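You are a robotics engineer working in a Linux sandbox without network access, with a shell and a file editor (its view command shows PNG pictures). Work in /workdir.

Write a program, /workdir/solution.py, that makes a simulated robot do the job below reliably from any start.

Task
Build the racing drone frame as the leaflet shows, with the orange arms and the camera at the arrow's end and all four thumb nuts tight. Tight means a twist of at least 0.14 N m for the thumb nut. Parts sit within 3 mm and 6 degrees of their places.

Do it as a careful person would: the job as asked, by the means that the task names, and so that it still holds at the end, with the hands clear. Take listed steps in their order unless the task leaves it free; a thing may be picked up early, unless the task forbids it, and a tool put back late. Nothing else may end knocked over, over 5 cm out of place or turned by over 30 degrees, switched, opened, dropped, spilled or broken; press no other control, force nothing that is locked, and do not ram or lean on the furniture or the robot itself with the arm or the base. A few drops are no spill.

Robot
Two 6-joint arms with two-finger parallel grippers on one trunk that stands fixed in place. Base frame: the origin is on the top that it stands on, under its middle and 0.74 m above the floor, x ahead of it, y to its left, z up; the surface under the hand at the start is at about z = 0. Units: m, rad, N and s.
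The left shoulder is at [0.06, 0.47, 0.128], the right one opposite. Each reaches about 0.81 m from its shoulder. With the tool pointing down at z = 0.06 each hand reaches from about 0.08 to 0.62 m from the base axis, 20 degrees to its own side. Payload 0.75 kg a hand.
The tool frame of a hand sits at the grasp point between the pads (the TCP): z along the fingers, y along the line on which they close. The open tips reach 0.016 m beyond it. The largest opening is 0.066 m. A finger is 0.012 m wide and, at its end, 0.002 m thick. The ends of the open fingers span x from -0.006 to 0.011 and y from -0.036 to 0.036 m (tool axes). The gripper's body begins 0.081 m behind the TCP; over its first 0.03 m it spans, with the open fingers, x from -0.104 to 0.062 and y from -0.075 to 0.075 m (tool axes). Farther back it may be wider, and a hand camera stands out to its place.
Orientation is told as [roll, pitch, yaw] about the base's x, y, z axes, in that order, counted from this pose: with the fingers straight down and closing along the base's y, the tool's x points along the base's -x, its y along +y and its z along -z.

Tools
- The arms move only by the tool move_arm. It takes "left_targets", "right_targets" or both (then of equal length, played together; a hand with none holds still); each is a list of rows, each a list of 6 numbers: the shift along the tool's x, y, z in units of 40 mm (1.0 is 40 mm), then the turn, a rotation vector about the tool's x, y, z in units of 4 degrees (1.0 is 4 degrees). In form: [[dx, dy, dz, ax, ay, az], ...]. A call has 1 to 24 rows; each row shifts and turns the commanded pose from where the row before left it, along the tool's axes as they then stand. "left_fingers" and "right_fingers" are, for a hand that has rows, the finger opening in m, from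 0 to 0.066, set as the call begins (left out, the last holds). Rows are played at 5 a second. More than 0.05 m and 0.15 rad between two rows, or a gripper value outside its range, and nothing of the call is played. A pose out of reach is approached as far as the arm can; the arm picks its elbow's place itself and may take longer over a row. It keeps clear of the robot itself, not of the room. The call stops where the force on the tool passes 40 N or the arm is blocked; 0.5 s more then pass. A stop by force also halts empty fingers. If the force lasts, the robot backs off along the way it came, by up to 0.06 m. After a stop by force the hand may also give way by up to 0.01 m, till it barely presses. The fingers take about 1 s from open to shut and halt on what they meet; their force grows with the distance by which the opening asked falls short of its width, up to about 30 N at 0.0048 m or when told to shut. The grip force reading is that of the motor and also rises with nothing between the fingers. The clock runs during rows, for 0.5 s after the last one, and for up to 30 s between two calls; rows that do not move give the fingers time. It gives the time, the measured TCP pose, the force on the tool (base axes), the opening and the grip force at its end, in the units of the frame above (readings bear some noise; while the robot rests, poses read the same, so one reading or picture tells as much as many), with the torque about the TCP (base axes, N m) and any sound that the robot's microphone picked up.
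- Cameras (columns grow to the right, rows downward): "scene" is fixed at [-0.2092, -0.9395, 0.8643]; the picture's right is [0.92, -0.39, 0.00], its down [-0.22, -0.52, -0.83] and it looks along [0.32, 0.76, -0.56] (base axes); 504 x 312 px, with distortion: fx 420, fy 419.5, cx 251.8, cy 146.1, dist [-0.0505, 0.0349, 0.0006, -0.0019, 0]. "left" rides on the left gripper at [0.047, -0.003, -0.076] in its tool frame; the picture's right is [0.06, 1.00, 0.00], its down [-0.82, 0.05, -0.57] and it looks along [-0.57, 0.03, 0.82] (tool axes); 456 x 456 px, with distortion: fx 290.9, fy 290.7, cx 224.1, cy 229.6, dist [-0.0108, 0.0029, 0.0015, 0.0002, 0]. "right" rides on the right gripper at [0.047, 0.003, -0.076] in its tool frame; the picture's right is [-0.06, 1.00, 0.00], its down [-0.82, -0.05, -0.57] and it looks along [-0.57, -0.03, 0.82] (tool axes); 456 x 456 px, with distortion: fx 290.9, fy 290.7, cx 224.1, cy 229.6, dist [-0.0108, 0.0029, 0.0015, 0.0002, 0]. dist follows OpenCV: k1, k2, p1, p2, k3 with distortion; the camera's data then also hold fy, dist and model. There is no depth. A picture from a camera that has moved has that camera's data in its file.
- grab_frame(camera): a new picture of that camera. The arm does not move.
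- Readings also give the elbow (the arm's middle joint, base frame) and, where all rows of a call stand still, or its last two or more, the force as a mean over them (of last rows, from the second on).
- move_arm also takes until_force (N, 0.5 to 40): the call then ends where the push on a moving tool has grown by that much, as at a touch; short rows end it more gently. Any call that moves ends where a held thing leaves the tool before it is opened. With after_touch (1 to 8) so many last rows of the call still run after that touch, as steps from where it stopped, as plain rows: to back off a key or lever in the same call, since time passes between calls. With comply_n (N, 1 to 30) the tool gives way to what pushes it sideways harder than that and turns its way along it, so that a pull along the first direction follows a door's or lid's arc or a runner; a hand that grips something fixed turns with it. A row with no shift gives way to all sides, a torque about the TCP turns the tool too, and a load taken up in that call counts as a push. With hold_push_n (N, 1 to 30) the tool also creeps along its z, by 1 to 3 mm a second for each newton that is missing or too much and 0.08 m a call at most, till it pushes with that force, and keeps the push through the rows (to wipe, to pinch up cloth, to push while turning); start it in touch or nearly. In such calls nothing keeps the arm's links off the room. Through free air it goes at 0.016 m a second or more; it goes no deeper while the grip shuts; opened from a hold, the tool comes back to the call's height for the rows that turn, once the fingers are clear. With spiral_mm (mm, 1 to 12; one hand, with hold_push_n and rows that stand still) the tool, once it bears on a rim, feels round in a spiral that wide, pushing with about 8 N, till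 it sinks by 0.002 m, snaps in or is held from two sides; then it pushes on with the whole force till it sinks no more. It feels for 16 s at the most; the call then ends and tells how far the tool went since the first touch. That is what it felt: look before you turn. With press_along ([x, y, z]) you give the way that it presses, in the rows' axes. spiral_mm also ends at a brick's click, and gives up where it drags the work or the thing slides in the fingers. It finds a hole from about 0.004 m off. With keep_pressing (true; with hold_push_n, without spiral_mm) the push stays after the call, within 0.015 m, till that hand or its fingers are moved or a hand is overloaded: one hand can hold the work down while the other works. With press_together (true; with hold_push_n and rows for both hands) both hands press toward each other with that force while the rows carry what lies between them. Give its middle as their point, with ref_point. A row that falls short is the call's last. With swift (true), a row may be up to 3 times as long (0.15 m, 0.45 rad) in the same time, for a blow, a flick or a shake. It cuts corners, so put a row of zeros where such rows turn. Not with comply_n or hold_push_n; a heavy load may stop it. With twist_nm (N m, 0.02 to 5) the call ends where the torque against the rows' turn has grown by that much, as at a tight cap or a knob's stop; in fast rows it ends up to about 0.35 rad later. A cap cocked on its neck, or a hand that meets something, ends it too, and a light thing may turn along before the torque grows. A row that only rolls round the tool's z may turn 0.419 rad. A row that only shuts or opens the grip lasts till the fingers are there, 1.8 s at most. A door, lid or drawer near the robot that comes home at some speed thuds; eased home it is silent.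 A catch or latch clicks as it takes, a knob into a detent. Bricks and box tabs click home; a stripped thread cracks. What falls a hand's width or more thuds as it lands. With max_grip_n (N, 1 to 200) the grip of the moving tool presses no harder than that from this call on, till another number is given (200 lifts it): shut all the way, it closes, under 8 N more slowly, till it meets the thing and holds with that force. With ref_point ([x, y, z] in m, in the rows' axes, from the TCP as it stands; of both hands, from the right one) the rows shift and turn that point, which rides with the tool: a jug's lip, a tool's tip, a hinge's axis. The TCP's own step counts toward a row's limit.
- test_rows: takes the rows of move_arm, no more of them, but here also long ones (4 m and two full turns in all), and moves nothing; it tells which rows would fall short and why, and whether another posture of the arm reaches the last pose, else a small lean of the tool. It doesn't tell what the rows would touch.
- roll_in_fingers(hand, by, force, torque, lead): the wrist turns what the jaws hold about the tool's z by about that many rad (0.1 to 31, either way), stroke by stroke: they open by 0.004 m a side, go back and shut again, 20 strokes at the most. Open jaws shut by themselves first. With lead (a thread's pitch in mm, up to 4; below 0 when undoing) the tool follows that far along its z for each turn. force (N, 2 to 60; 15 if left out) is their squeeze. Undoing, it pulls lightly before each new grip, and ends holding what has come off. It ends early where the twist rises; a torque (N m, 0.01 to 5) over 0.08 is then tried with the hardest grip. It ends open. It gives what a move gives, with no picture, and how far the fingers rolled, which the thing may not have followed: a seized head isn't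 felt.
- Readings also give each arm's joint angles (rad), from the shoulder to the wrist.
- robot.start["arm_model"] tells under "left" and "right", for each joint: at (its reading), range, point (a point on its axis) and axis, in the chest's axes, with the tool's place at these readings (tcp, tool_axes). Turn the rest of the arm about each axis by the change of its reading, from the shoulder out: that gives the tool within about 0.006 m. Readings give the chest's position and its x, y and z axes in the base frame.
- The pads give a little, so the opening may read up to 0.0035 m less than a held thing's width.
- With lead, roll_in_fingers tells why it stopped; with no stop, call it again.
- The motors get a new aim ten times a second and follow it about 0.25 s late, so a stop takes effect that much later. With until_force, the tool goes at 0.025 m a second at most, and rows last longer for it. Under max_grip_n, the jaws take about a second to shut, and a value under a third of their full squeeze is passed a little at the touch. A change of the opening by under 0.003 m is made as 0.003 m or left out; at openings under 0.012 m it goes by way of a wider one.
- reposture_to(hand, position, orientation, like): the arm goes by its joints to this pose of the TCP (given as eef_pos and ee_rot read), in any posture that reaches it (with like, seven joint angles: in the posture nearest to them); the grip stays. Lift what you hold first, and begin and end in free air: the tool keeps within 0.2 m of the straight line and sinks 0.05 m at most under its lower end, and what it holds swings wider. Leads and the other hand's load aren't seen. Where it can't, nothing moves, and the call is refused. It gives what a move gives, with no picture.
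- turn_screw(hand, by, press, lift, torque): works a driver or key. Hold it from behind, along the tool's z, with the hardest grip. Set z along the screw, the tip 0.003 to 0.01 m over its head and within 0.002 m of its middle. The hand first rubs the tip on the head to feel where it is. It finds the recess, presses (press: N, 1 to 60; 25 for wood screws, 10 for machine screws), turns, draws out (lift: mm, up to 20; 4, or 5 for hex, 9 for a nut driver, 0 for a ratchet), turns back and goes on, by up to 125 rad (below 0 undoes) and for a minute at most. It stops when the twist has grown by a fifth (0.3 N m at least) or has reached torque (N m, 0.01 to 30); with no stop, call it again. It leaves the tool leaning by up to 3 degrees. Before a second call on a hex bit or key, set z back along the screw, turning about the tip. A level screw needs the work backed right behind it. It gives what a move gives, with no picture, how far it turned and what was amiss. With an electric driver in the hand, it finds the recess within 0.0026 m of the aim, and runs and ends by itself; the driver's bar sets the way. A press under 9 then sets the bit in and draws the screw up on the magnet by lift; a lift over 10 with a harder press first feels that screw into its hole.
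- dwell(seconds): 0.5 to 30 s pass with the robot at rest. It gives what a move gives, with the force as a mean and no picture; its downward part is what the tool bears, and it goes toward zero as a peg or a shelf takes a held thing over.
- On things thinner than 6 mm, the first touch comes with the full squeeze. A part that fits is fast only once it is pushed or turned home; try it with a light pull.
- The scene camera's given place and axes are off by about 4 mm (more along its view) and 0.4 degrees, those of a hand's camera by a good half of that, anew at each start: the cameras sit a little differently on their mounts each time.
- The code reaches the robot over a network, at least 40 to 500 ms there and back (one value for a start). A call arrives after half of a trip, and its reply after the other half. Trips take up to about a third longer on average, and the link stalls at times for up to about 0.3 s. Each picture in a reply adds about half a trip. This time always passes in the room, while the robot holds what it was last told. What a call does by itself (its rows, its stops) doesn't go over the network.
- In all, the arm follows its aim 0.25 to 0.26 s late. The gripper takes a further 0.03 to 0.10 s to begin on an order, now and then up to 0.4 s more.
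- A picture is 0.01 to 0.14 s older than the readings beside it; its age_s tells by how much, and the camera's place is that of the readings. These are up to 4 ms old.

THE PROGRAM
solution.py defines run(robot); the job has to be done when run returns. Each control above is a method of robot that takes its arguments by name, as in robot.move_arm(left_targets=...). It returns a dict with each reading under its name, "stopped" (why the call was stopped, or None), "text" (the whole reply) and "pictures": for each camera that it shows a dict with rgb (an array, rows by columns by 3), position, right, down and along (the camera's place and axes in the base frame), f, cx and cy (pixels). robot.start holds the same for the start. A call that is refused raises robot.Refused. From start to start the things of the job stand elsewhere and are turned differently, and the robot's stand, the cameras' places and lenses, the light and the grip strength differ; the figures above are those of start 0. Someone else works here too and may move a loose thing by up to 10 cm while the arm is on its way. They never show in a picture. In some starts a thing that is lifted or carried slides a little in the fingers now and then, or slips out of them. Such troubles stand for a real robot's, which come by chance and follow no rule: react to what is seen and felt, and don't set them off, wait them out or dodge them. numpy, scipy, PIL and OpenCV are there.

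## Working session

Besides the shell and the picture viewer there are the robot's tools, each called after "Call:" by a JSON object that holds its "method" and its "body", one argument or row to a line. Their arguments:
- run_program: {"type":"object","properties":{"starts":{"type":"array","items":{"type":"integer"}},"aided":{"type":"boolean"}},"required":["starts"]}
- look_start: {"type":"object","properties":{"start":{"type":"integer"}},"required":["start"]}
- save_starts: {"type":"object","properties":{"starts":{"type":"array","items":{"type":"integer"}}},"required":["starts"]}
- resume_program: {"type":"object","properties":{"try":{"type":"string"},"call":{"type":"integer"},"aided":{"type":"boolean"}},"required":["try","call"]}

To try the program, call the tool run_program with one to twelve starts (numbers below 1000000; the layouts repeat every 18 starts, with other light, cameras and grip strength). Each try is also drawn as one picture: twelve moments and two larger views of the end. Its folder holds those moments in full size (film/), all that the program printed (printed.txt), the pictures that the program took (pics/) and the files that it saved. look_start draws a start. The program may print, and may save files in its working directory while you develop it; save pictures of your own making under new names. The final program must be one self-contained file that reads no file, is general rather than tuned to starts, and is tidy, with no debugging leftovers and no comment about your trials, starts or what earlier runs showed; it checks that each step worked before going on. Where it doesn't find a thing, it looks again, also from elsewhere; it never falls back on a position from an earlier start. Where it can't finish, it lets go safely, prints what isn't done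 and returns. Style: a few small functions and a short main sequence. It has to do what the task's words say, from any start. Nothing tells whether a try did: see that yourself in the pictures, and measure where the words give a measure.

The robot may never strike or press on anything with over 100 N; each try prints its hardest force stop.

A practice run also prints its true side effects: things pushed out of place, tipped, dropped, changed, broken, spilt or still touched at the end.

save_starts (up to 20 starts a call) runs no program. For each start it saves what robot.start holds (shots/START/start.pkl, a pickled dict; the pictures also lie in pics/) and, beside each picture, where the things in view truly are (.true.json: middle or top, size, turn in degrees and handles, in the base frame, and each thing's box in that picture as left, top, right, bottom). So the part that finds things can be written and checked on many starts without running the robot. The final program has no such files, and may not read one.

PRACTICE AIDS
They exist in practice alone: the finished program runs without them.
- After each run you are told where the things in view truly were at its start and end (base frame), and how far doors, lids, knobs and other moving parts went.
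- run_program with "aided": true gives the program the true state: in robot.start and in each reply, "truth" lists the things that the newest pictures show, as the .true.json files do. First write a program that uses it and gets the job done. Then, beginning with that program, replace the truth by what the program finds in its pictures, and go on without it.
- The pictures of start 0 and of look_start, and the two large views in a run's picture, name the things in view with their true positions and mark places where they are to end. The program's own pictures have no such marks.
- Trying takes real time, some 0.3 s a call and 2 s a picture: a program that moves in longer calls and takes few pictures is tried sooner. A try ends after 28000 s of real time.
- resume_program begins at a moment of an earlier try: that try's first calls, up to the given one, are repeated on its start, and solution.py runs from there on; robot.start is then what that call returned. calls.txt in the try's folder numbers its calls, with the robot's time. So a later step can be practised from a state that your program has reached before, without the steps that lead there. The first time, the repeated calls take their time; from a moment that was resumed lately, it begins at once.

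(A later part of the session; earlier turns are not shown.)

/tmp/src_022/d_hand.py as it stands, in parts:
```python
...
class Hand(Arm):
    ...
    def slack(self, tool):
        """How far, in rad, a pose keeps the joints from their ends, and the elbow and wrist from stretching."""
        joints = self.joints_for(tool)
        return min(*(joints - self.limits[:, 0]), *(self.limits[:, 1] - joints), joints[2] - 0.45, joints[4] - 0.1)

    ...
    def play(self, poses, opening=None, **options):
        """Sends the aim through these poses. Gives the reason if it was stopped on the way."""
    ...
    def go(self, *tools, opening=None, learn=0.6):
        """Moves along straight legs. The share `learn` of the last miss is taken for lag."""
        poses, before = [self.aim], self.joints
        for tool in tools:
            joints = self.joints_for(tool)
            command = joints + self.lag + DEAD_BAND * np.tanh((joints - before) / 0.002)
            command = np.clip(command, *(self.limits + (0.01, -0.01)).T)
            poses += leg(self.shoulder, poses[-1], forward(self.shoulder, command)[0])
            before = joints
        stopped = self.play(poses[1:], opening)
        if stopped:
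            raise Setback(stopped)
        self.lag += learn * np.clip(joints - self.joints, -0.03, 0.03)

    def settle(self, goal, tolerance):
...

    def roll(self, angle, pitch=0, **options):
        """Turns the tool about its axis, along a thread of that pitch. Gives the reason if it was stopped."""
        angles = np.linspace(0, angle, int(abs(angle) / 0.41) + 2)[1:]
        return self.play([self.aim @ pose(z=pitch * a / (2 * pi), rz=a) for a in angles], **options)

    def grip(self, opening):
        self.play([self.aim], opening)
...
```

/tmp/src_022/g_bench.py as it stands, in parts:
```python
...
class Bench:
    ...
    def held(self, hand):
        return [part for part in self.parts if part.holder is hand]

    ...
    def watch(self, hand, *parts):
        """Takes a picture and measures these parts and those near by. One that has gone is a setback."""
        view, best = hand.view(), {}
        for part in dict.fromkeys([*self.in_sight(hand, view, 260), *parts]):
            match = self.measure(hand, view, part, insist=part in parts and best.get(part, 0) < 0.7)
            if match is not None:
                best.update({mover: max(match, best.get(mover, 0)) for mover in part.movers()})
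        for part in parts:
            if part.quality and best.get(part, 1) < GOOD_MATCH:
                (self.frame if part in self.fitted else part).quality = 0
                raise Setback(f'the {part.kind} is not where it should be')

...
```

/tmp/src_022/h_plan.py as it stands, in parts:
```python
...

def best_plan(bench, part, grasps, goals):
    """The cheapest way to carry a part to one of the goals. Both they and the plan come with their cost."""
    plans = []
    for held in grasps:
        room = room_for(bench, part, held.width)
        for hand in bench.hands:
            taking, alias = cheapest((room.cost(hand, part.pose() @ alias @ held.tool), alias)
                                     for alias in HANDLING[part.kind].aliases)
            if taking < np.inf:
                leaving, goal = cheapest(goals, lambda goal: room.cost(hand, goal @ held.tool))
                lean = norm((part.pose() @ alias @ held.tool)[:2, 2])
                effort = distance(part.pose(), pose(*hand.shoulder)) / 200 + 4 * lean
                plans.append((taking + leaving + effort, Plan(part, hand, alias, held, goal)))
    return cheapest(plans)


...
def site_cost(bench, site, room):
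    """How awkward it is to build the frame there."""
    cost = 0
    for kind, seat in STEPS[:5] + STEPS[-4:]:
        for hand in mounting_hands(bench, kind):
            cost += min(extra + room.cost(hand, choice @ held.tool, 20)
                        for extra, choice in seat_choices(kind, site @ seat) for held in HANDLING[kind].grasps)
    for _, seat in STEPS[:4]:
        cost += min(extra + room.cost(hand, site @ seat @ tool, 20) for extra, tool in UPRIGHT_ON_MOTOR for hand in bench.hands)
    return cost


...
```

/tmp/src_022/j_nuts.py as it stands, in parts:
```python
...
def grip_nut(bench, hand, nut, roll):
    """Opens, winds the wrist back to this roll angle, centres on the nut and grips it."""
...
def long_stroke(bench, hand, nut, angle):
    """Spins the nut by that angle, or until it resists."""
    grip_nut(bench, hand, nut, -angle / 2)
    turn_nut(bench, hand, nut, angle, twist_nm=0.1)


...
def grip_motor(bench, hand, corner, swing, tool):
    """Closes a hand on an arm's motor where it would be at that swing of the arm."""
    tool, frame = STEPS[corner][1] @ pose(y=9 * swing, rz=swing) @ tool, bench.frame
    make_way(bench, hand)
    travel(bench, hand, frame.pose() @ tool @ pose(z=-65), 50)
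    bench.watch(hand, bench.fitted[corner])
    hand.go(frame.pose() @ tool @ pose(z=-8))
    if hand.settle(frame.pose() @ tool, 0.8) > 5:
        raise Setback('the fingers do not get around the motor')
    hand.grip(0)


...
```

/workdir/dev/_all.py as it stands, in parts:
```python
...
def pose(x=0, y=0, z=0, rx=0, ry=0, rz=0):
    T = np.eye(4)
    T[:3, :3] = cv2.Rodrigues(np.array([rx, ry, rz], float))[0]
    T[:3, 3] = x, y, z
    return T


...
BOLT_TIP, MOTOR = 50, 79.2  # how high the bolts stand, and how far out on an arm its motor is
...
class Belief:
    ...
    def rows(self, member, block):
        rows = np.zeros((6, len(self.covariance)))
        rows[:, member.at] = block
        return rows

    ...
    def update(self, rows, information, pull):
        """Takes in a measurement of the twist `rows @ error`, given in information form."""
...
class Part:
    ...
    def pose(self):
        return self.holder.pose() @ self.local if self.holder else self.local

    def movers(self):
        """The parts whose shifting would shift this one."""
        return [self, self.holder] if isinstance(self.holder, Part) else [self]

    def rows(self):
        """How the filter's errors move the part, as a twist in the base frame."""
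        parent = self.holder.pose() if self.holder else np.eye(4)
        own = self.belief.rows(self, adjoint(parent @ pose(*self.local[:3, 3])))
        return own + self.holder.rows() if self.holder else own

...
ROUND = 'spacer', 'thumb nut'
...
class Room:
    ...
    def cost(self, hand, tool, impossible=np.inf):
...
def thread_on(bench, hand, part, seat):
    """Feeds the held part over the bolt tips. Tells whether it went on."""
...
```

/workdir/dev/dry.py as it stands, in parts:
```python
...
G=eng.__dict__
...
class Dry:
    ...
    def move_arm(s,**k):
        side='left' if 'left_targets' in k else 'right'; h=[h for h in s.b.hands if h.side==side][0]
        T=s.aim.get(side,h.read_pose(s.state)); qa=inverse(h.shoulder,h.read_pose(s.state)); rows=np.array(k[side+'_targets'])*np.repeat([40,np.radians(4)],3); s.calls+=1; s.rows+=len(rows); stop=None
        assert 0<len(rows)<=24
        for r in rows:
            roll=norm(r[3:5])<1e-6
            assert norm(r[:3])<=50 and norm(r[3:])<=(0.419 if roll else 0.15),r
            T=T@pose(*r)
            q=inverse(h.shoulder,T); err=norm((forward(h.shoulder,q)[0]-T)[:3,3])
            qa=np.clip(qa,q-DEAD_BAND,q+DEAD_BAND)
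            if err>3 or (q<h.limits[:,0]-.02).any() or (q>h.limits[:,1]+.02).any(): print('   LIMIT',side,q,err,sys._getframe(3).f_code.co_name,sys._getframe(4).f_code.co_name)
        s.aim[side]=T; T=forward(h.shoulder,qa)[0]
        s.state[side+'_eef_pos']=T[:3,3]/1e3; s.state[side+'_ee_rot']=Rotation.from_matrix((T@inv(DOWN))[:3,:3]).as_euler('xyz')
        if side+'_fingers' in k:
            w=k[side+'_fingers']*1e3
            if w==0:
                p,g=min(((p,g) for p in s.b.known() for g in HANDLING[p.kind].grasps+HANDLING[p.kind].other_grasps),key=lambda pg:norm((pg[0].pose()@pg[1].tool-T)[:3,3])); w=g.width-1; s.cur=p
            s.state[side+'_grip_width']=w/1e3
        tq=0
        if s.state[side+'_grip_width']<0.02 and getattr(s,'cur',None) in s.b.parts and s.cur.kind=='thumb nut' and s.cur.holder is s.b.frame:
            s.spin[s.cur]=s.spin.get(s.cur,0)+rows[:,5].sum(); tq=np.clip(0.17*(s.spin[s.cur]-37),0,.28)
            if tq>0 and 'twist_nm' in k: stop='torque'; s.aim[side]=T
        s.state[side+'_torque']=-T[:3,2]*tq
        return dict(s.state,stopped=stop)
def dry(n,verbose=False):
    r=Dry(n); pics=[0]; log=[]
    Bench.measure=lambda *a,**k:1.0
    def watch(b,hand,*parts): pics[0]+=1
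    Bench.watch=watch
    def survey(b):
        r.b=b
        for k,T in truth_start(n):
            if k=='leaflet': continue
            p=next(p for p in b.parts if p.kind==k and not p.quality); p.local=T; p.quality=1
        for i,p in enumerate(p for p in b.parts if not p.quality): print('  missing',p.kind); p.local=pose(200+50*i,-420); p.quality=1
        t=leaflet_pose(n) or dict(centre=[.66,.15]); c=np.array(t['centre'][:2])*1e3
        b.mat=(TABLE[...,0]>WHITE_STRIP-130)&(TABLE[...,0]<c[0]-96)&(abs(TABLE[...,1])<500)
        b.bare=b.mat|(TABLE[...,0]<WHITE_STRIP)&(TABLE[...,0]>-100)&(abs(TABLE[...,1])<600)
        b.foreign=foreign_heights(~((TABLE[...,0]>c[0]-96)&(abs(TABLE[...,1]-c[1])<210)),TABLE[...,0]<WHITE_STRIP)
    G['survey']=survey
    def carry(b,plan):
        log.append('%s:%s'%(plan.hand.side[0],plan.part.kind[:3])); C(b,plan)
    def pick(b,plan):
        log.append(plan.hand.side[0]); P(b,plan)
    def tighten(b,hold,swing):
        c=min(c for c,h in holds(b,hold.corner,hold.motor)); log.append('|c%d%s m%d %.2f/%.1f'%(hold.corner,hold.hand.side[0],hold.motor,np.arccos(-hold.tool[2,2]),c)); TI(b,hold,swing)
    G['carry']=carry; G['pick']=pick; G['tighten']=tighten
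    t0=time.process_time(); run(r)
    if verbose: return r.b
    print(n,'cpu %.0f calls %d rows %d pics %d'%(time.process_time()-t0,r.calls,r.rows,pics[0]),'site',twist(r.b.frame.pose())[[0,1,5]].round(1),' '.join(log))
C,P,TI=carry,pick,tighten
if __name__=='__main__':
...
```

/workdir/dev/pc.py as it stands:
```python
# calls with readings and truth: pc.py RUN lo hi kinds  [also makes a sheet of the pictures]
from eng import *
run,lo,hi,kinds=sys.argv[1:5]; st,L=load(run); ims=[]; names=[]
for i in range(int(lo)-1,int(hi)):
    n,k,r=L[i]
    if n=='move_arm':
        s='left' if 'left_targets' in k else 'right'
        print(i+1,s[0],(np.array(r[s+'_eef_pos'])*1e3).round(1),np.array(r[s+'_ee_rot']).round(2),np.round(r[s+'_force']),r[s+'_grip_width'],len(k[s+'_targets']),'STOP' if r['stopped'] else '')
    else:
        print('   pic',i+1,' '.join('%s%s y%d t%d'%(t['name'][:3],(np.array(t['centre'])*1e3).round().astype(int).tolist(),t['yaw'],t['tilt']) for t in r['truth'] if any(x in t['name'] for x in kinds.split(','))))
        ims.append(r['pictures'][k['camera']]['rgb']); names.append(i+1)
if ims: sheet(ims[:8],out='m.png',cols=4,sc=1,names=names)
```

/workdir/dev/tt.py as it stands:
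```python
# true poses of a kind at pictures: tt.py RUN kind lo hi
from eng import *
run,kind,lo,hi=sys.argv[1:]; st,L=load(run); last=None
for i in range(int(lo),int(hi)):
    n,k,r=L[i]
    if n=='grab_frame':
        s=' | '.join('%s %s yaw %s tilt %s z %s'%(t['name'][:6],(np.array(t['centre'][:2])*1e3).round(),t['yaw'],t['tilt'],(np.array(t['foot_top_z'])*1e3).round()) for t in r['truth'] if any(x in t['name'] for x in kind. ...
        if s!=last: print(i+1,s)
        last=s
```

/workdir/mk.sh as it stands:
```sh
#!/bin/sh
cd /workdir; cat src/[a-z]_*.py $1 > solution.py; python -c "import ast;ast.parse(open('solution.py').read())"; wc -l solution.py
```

View /workdir/dev/m.png

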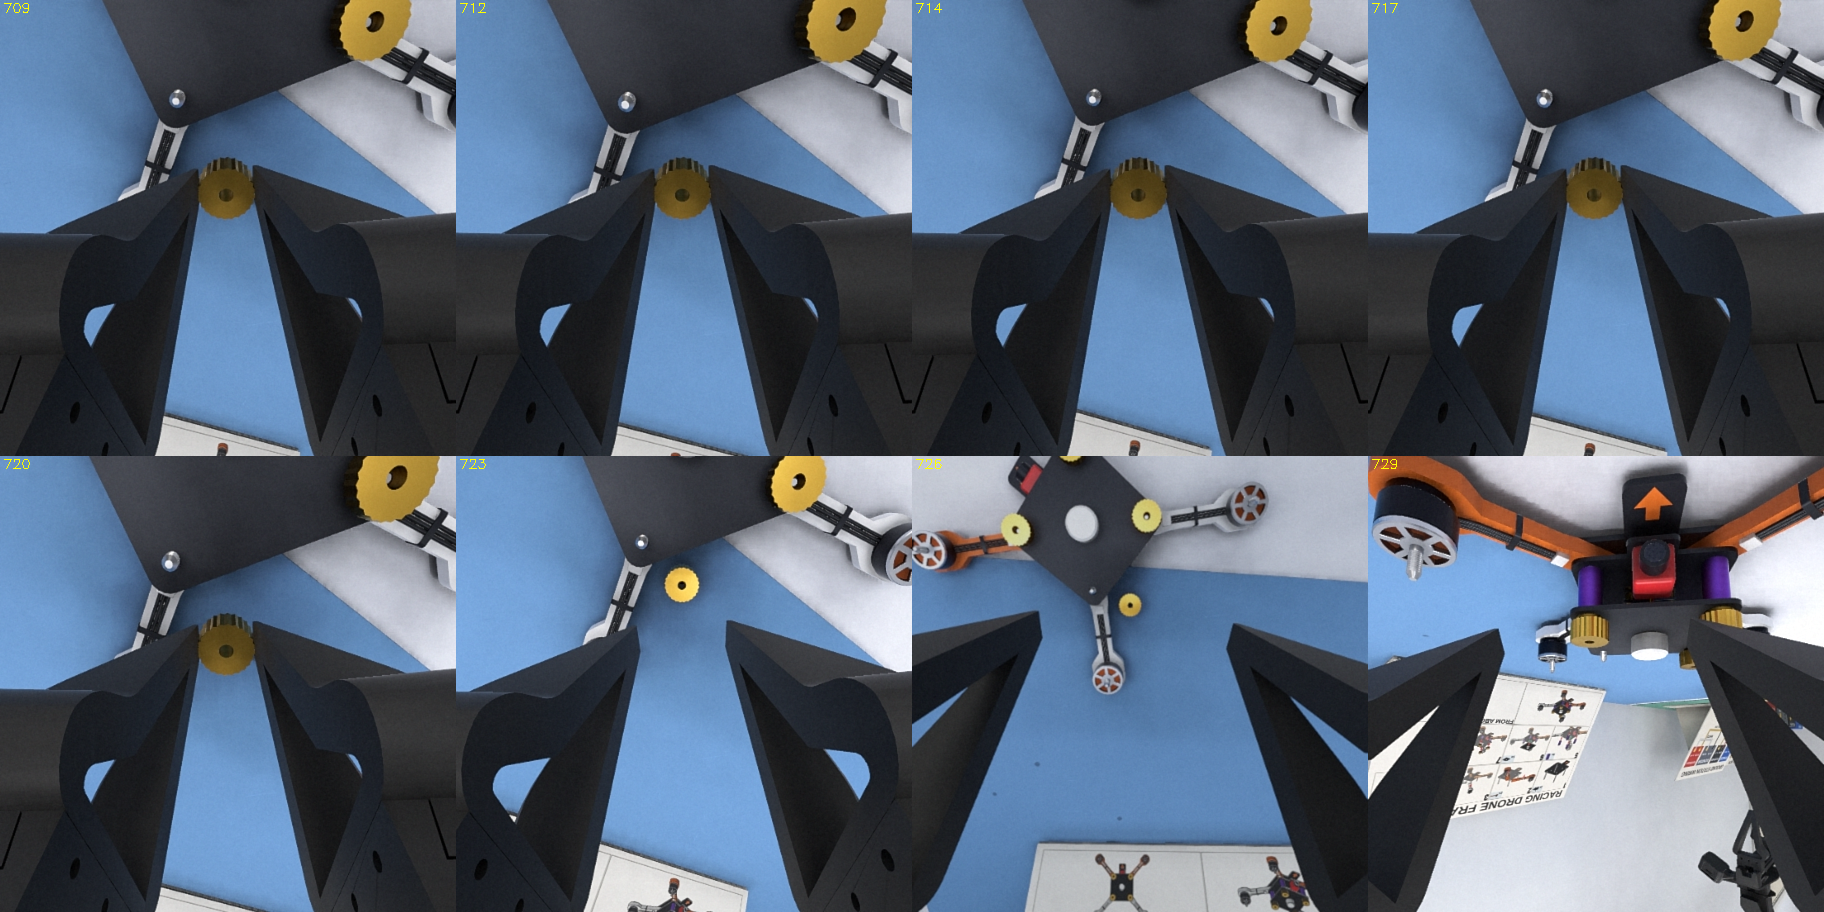

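```bash
cd /workdir/dev; export OMP_NUM_THREADS=1 OPENBLAS_NUM_THREADS=1; awk '$1>=652 && $1<=694' ../runs/022_start114/events.txt | cut -c1-160 | head -40; python tt.py 022_start114 bottom 430 700; python pc.py 022_start114 660 690 bottom | cut -c1-200
```

```text
 653      settle 2 1.024
 655 < long_stroke right thumb nut#14 5.300 = None
 655 > grip_nut  right thumb nut#14 -2.650
 658      see r thumb nut#14 0.754 moved 1.3 0.5 0.7|-0 -2 20
 659      settle 1 0.870
 661 < long_stroke right thumb nut#14 5.300 = None
 661 > grip_nut  right thumb nut#14 -2.436
 664      see r thumb nut#14 0.823 moved -0.1 1.2 1.2|-1 -0 17
 667      settle 3 0.538
 669 < long_stroke right thumb nut#14 4.872 = None
 672      see r bottom plate#0 0.107 moved 0.0 0.0 0.0|-0 0 0
 672      see r thumb nut#14 0.893 moved 1.4 -0.1 0.8|-1 -5 -14
 672 > slide_home 
 672 > fit_part  thumb nut (-32.0 32.0 43.0|0.00 0.00 2.36)
 672 > pick  plan(thumb nut#11 right at (486.9 -160.4 -0.0|-0.00 0.00 -0.07) grasp (0.0 0.0 20.5|0.00 3.14 0.00) goal (229.2 25.6 43.2|-0.01 -0.01 0.71))
 674      see r thumb nut#11 0.946 moved 0.9 -1.3 -0.5|-2 -1 -5
 676      see r thumb nut#11 0.889 moved 0.1 0.1 -0.3|-1 0 -11
 679      settle 2 0.919
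 682      see r thumb nut#11 0.837 moved 0.2 -0.0 -0.6|-8 2 -4
 682 > mount  plan(thumb nut#11 right at (486.9 -161.3 21.9|-0.01 0.01 -0.09) grasp (0.0 0.0 20.5|0.00 3.14 0.00) goal (229.0 25.6 43.2|-0.01 -0.01 0.72))
 684      see r bottom plate#0 0.036 moved 0.0 -0.0 0.0|-0 -0 0
 684      see r thumb nut#11 0.800 moved 0.1 0.0 -0.2|-3 -7 4
 684 > thread_on  right thumb nut#11 (-32.0 32.0 43.0|-0.00 -0.00 2.36)
 686      see r bottom plate#0 0.071 moved 0.0 0.0 0.0|0 0 -0
 686      see r thumb nut#11 0.752 moved 0.0 -0.0 -0.1|-2 2 -2
 689      see r bottom plate#0 0.050 moved 0.0 -0.0 0.0|0 -0 -0
 689      see r thumb nut#11 0.820 moved 0.0 -0.0 -0.1|-1 -0 4
432 bottom [205. -20.] yaw -1.0 tilt 0 z [ 0. 50.]
436 bottom [206. -20.] yaw -1.0 tilt 0 z [ 0. 50.]
458 bottom [205. -20.] yaw -2.0 tilt 0 z [ 0. 50.]
470 bottom [205. -21.] yaw -4.0 tilt 0 z [ 0. 50.]
482 bottom [205. -21.] yaw -5.0 tilt 0 z [ 0. 50.]
489 bottom [206. -21.] yaw -5.0 tilt 0 z [ 0. 50.]
513 bottom [205. -21.] yaw -5.0 tilt 0 z [ 0. 50.]
515 bottom [202. -22.] yaw -3.0 tilt 0 z [ 0. 50.]
521 bottom [201. -23.] yaw -3.0 tilt 0 z [ 0. 50.]
535 bottom [201. -24.] yaw -2.0 tilt 0 z [ 0. 50.]
543 bottom [201. -25.] yaw -3.0 tilt 0 z [ 0. 50.]
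549 bottom [199. -27.] yaw -6.0 tilt 0 z [ 0. 50.]
556 bottom [197. -27.] yaw -8.0 tilt 0 z [ 0. 50.]
564 bottom [195. -26.] yaw -10.0 tilt 0 z [ 0. 50.]
571 bottom [195. -27.] yaw -10.0 tilt 0 z [ 0. 50.]
577 bottom [194. -27.] yaw -11.0 tilt 0 z [ 0. 50.]
591 bottom [204. -20.] yaw -1.0 tilt 0 z [ 0. 50.]
613 bottom [203. -20.] yaw -1.0 tilt 0 z [ 0. 50.]
627 bottom [203. -20.] yaw -2.0 tilt 0 z [ 0. 50.]
636 bottom [198. -21.] yaw -4.0 tilt 0 z [ 0. 50.]
645 bottom [198. -21.] yaw -5.0 tilt 0 z [ 0. 50.]
651 bottom [167. -29.] yaw -36.0 tilt 0 z [ 0. 50.]
658 bottom [167. -27.] yaw -36.0 tilt 0 z [ 0. 50.]
664 bottom [166. -28.] yaw -37.0 tilt 0 z [ 0. 50.]
672 bottom [166. -28.] yaw -36.0 tilt 0 z [ 0. 50.]
660 r [167.5  25.9  66.6] [-0.06 -0.05 -2.32] [ -2. -13.   1.] 0.0186 1 
661 r [168.3  25.2  66.1] [-0.07  0.01 -1.33] [-0. -3.  5.] 0.0184 13 
662 r [168.2  24.9  64.2] [-0.07  0.01 -1.34] [ -4. -15.  -1.] 0.0304 1 
663 r [167.4  26.3  64.2] [-0.04 -0.06 -2.55] [1. 1. 4.] 0.0304 13 
   pic 664 bot[166, -28, 25] y-37 t0
665 r [167.3  24.4  63.9] [-0.04 -0.07 -2.53] [ 3. 15. -3.] 0.0304 1 
666 r [168.2  24.9  66.9] [-0.04 -0.06 -2.54] [ 4. 13. -2.] 0.0304 1 
667 r [167.7  26.   69.4] [-0.04 -0.05 -2.53] [ 2.  5. -4.] 0.0304 1 
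668 r [167.8  26.   69.8] [-0.04 -0.05 -2.53] [1. 5. 0.] 0.0186 1 
669 r [167.4  26.4  69.4] [-0.06  0.04 -1.1 ] [-1. -2. -2.] 0.0186 12 
670 r [167.7  26.4  69.8] [-0.06  0.04 -1.12] [ 1.  4. -2.] 0.0306 1 
671 r [166.9  23.4 119. ] [-0.06  0.04 -1.11] [ 0. -1. -6.] 0.0306 2 
   pic 672 bot[166, -28, 25] y-36 t0
673 r [ 481.5 -168.1  105.6] [ 0.07  0.06 -0.2 ] [-13.  -8.  -4.] 0.0656 11 
   pic 674 bot[166, -28, 25] y-36 t0
675 r [ 487.  -167.3   54.3] [ 0.04  0.07 -0.22] [4. 2. 5.] 0.0306 2 
   pic 676 bot[166, -28, 25] y-36 t0
677 r [ 487.4 -165.1   29. ] [ 0.03  0.06 -0.23] [2. 0. 4.] 0.0306 1 
678 r [ 486.5 -166.6   21.7] [ 0.03  0.06 -0.24] [10.  7.  1.] 0.0306 1 
679 r [ 488.1 -166.8   25.3] [ 0.03  0.06 -0.24] [-7. -3. -5.] 0.0306 1 
680 r [ 488.5 -166.2   26.3] [ 0.04  0.06 -0.24] [-6. -3.  0.] 0.0188 1 
681 r [ 487.6 -167.1   48.9] [ 0.03  0.07 -0.24] [-0. -1. -6.] 0.0188 1 
   pic 682 bot[166, -28, 25] y-36 t0
683 r [231.7  20.4 116.1] [0.06 0.03 0.58] [ -6. -17.  -4.] 0.0188 10 
   pic 684 bot[166, -28, 25] y-36 t0
685 r [232.5  20.9  90. ] [0.04 0.06 0.56] [-2. -4.  2.] 0.0188 1 
   pic 686 bot[166, -28, 25] y-36 t0
687 r [232.   19.7  82.1] [0.05 0.08 0.54] [ 6. 17.  0.] 0.0188 1 
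688 r [232.5  20.5  81.1] [0.06 0.07 0.54] [ 7. 16.  0.] 0.0188 1 
   pic 689 bot[166, -28, 25] y-36 t0
690 r [232.3  19.5  80.1] [0.05 0.07 0.52] [ 7. 19.  0.] 0.0188 1 
```

View /workdir/dev/m.png

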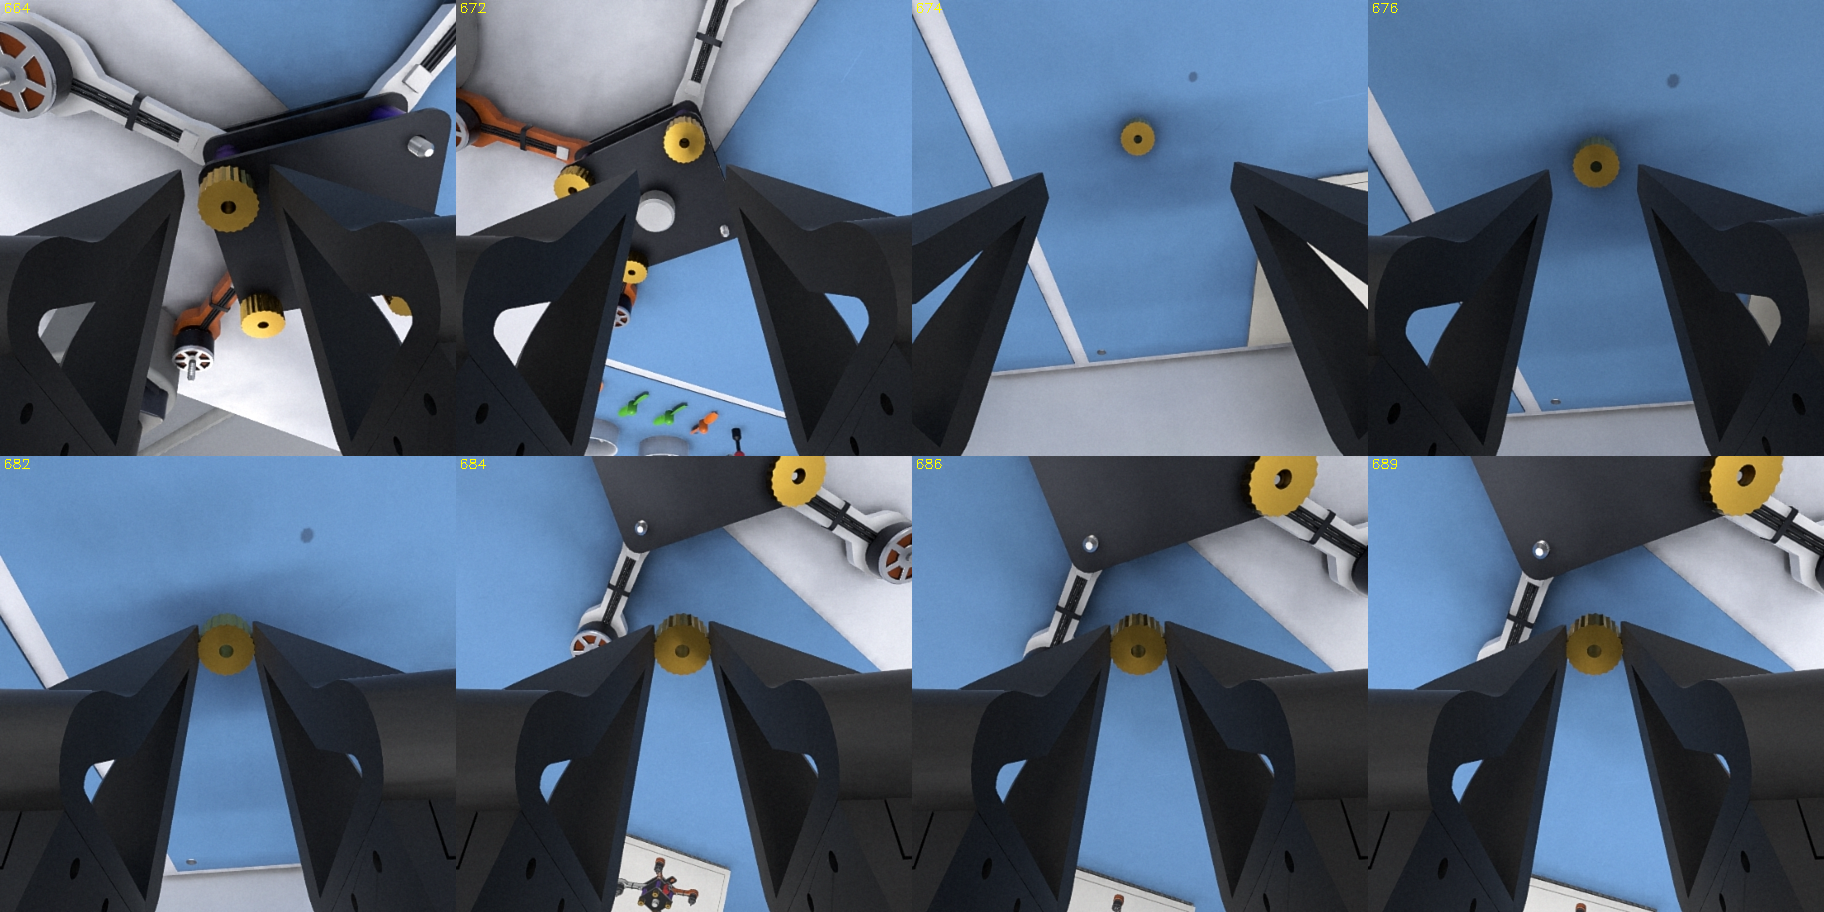

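```bash
cd /workdir; python - <<'E'
def sub(p,a,b):
    p='src/'+p; s=open(p).read(); assert s.count(a)==1,(p,a,s.count(a)); open(p,'w').write(s.replace(a,b))
sub('g_bench.py',"""                best.update({mover: max(match, best.get(mover, 0)) for mover in part.movers()})
""","""                shown = [part] if part.kind in ROUND else part.movers()  # a nut says nothing of the frame's turn
                best.update({each: max(match, best.get(each, 0)) for each in shown})
""")
sub('d_hand.py',"""        self.lag += learn * np.clip(joints - self.joints, -0.03, 0.03)
""","""        self.lag = np.clip(self.lag + learn * np.clip(joints - self.joints, -0.03, 0.03), -0.05, 0.05)
""")
sub('d_hand.py',"""    def roll(self, angle, pitch=0, **options):
        \"\"\"Turns the tool about its axis, along a thread of that pitch. Gives the reason if it was stopped.\"\"\"
        angles = np.linspace(0, angle, int(abs(angle) / 0.41) + 2)[1:]
        return self.play([self.aim @ pose(z=pitch * a / (2 * pi), rz=a) for a in angles], **options)
""","""    def roll(self, angle, pitch=0, **options):
        \"\"\"Turns the tool about its axis. On a thread, the robot moves the aim along the pitch by itself.\"\"\"
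        angles = np.linspace(0, angle, int(abs(angle) / 0.41) + 2)[1:]
        if not self.play([self.aim @ pose(rz=a) for a in angles], **options):
            self.aim = self.aim @ pose(z=pitch * angle / (2 * pi))
""")
sub('j_nuts.py',"""    \"\"\"Spins the nut by that angle, or until it resists.\"\"\"
    grip_nut(bench, hand, nut, -angle / 2)
""","""    \"\"\"Spins the nut by that angle, or until it resists. A light push down keeps the frame from spinning along.\"\"\"
    grip_nut(bench, hand, nut, -angle / 2)
    hand.go(pose(z=-2) @ hand.pose(), learn=0)
""")
sub('j_nuts.py',"""    bench.watch(hand, bench.fitted[corner])
    hand.go(frame.pose() @ tool @ pose(z=-8))
""","""    for gap in 38, 8:
        bench.watch(hand, bench.fitted[corner])
        hand.go(frame.pose() @ tool @ pose(z=-gap))
""")
sub('h_plan.py',"""def best_plan(""","""def goal_cost(room, hand, goal, tool, impossible=np.inf):
    \"\"\"How awkward it is for a hand to set a part down at a goal, coming from over the bolt tips.\"\"\"
    raised = pose(z=BOLT_TIP + 15 - goal[2, 3]) @ goal @ tool
    return room.cost(hand, goal @ tool, impossible) + 20 * max(0.3 - hand.slack(raised), 0)


def best_plan(""")
sub('h_plan.py',"lambda goal: room.cost(hand, goal @ held.tool))","lambda goal: goal_cost(room, hand, goal, held.tool))")
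sub('h_plan.py',"min(extra + room.cost(hand, choice @ held.tool, 20)","min(extra + goal_cost(room, hand, choice, held.tool, 20)")
E
cd dev; python - <<'E'
s=open('dry.py').read()
s=s.replace("    G['carry']=carry;","""    def thread_on(b,hand,part,seat):
        log[-1]+='%.0f'%(10*hand.slack(b.frame.pose()@pose(z=64-seat[2,3])@seat@inv(part.local))); return TH(b,hand,part,seat)
    G['thread_on']=thread_on; G['carry']=carry;""").replace("C,P,TI=carry,pick,tighten","C,P,TI,TH=carry,pick,tighten,thread_on")
s=s.replace("s.spin[s.cur]=s.spin.get(s.cur,0)+rows[:,5].sum();","s.spin[s.cur]=s.spin.get(s.cur,0)+rows[:,5].sum(); s.aim[side]=s.aim[side]@pose(z=rows[:,5].sum()*.8/2/pi);")
open('dry.py','w').write(s)
E
export OMP_NUM_THREADS=1 OPENBLAS_NUM_THREADS=1; cat /tmp/rp0.txt /tmp/rp1.txt; pgrep -f rp.py; (timeout 570 python dry.py 0 1 2 3 4 5 6 7 8 > d0.txt 2>&1 & timeout 570 python dry.py 9 10 11 12 13 14 15 16 17 > d1.txt 2>&1; wait); cat d0.txt d1.txt | grep -v "^The frame is built" | cut -c1-250
```

```text
Trying again: stopped in row 1 (right hand): the force on the tool passed its limit at 50 N (the readings are from after the stop); the commanded pose is now the measured one.
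The frame is built and its four thumb nuts are tight.
1111 1111 2042
Trying again: the fingers do not get around the motor.
Trying again: the fingers do not get around the motor.
Trying again: the fingers do not get around the motor.
The frame is built and its four thumb nuts are tight.
1185 1185 2138
Trying again: the thumb nut is not where it should be.
Trying again: the thumb nut is not where it should be.
The frame is built and its four thumb nuts are tight.
1186 1186 2166
The frame is built and its four thumb nuts are tight.
1125 1125 2106
7186
0 cpu 19 calls 666 rows 2378 pics 203 site [220.   15.   -1.6] l:cam l l:top l l:bot l l4 l6 l4 l8 l7 r7 r8 r5 r4 l7 r7 r4 r5 r4 |c2l m0 0.65/4.6 |c3l m1 0.65/4.8 |c1r m3 0.65/4.9 |c0r m2 0.65/5.1
1 cpu 21 calls 702 rows 2444 pics 218 site [200.   0.   0.] r:spa r r:spa r l:top l l:bot l l8 l:ora l l4 l6 l:whi l l5 r7 r6 r8 r5 l5 l7 r5 r8 r5 r6 |c3l m1 0.65/4.7 |c2r m0 0.50/4.7 |c0l m2 0.65/4.9 |c1r m3 0.65/4.9
2 cpu 17 calls 666 rows 2388 pics 203 site [240.   15.    3.1] r:cam r r:top r l:bot l l6 l4 l8 l3 r6 r4 r5 r3 r7 r6 r4 r5 r3 r7 |c1l m3 0.65/4.6 |c0r m2 0.65/4.9 |c2l m0 0.65/4.9 |c3r m1 0.50/5.2
3 cpu 19 calls 709 rows 2645 pics 218 site [220.   15.    3.1] r:spa r l:spa l r:spa r l:bot l l6 l:ora l l4 l8 l4 l7 l7 r5 r4 r7 l7 r4 l4 r4 r:thu r l6 |c1l m3 0.65/4.6 |c2l m0 0.65/4.8 |c0r m2 0.65/4.9 |c3r m1 0.65/5.1
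4 cpu 18 calls 675 rows 2339 pics 208 site [220.   15.    1.6] r:spa r r:top r l:bot l l4 l8 l4 l6 l7 r5 r4 r7 r:spa r r4 r6 r5 r4 r7 r4 |c0l m2 0.65/4.6 |c1l m3 0.65/4.8 |c3r m1 0.65/4.9 |c2r m0 0.65/5.1
  missing white arm
5 cpu 11 calls 666 rows 2382 pics 203 site [220.  15.   0.] r:spa r l:bot l l8 l4 r5 l:whi l l4 r6 r4 r7 r4 r5 r6 r4 r7 r4 r5 |c0l m2 0.65/4.8 |c1r m3 0.65/5.1 |c3l m1 0.65/6.0 |c2r m0 0.65/6.3
  missing thumb nut
6 cpu 16 calls 685 rows 2501 pics 208 site [220.   15.   -1.6] r:top r r:thu r l:bot l l4 l6 l4 l8 r6 r7 r8 l4 r:spa r l8 r6 r7 r4 r5 r4 |c2l m0 0.65/4.6 |c3l m1 0.65/4.8 |c1r m3 0.65/4.9 |c0r m2 0.65/5.1
7 cpu 14 calls 682 rows 2441 pics 208 site [220.  15.   0.] l:cam l r:thu r l:bot l l8 l4 l6 l4 l7 l8 r7 r4 r:spa r r5 l7 r4 r7 r4 r5 |c3l m1 0.65/4.6 |c0l m2 0.65/4.8 |c2r m0 0.65/4.9 |c1r m3 0.65/5.1
  missing spacer
8 cpu 12 calls 669 rows 2378 pics 203 site [200.   0.   0.] l:top l r:bot r l8 l:ora l l4 l6 l5 r7 r6 r8 r5 r6 l7 r5 r8 r5 r6 |c3l m1 0.65/4.7 |c2r m0 0.65/4.7 |c0l m2 0.65/4.9 |c1r m3 0.65/4.9
9 cpu 14 calls 655 rows 2363 pics 198 site [220.   15.    3.1] r:top r l:bot l l6 l4 l8 l4 l7 r4 r5 r4 r7 r6 r4 r5 r4 r7 |c1l m3 0.65/4.6 |c2l m0 0.65/4.8 |c0r m2 0.65/4.9 |c3r m1 0.65/5.1
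10 cpu 22 calls 691 rows 2478 pics 213 site [200.   0.   0.] l:spa l l:top l r:thu r l:bot l l8 l4 l6 l5 r7 l8 r8 r5 l5 l7 r5 r8 r5 r:thu r r6 |c2r m0 0.65/4.7 |c3l m1 0.65/4.7 |c1r m3 0.65/4.9 |c0l m2 0.65/4.9
11 cpu 22 calls 681 rows 2497 pics 208 site [220.  15.   0.] r:cam r l:top l r:thu r l:bot l l8 l4 l6 l4 r6 r4 l6 l7 l4 l7 r4 r7 r4 r5 |c3l m1 0.65/4.6 |c0l m2 0.65/4.8 |c2r m0 0.65/4.9 |c1r m3 0.65/5.1
12 cpu 16 calls 694 rows 2453 pics 213 site [220.   15.   -1.6] r:cam r r:top r l:bot l l4 l:ora l l6 l4 l8 r2 r7 r8 r5 l:spa l l8 r6 r7 r4 r5 r4 |c2l m0 0.50/4.6 |c3l m1 0.65/4.8 |c1r m3 0.50/4.9 |c0r m2 0.65/5.1
13 cpu 14 calls 682 rows 2463 pics 208 site [220.  15.   0.] r:cam r l:top l l:bot l l8 l4 l6 l4 r6 l8 l6 r4 r:spa r r5 l7 r4 r7 r4 r5 |c3l m1 0.65/4.6 |c0l m2 0.65/4.8 |c1r m3 0.65/5.1 |c2r m0 0.50/5.9
14 cpu 12 calls 667 rows 2368 pics 203 site [220.   15.    1.6] l:cam l r:spa r l:bot l l4 l8 l4 l6 l7 r5 r4 r7 r4 r6 r5 r4 r7 r4 |c0l m2 0.65/4.6 |c1l m3 0.65/4.8 |c3r m1 0.65/4.9 |c2r m0 0.65/5.1
  missing white arm
15 cpu 15 calls 671 rows 2375 pics 203 site [220.   15.   -1.6] r:spa r l:bot l l4 l6 r4 l8 r6 r7 l7 l4 r:spa r r4 r6 r7 r4 r5 r4 |c2l m0 0.65/4.6 |c3l m1 0.65/4.8 |c1r m3 0.65/4.9 |c0r m2 0.65/5.1
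16 cpu 15 calls 677 rows 2428 pics 208 site [220.  15.   0.] r:top r r:bot r l8 l:ora l l4 l6 l4 r6 r4 r7 r4 r:spa r r5 r6 r4 r7 r4 r5 |c3l m1 0.65/4.6 |c0l m2 0.65/4.8 |c2r m0 0.65/4.9 |c1r m3 0.65/5.1
17 cpu 11 calls 668 rows 2381 pics 203 site [220.  15.   0.] r:spa r l:bot l l8 l4 l6 l4 l7 r4 r7 r4 r:spa r l4 r6 r4 r7 r4 r5 |c3l m1 0.65/4.6 |c0l m2 0.65/4.8 |c2r m0 0.65/4.9 |c1r m3 0.65/5.1
```

```bash
cd /workdir; ./mk.sh dev/wrap.py; rm -rf /tmp/src_024; cp -r src /tmp/src_024
```

```text
1733 solution.py
```

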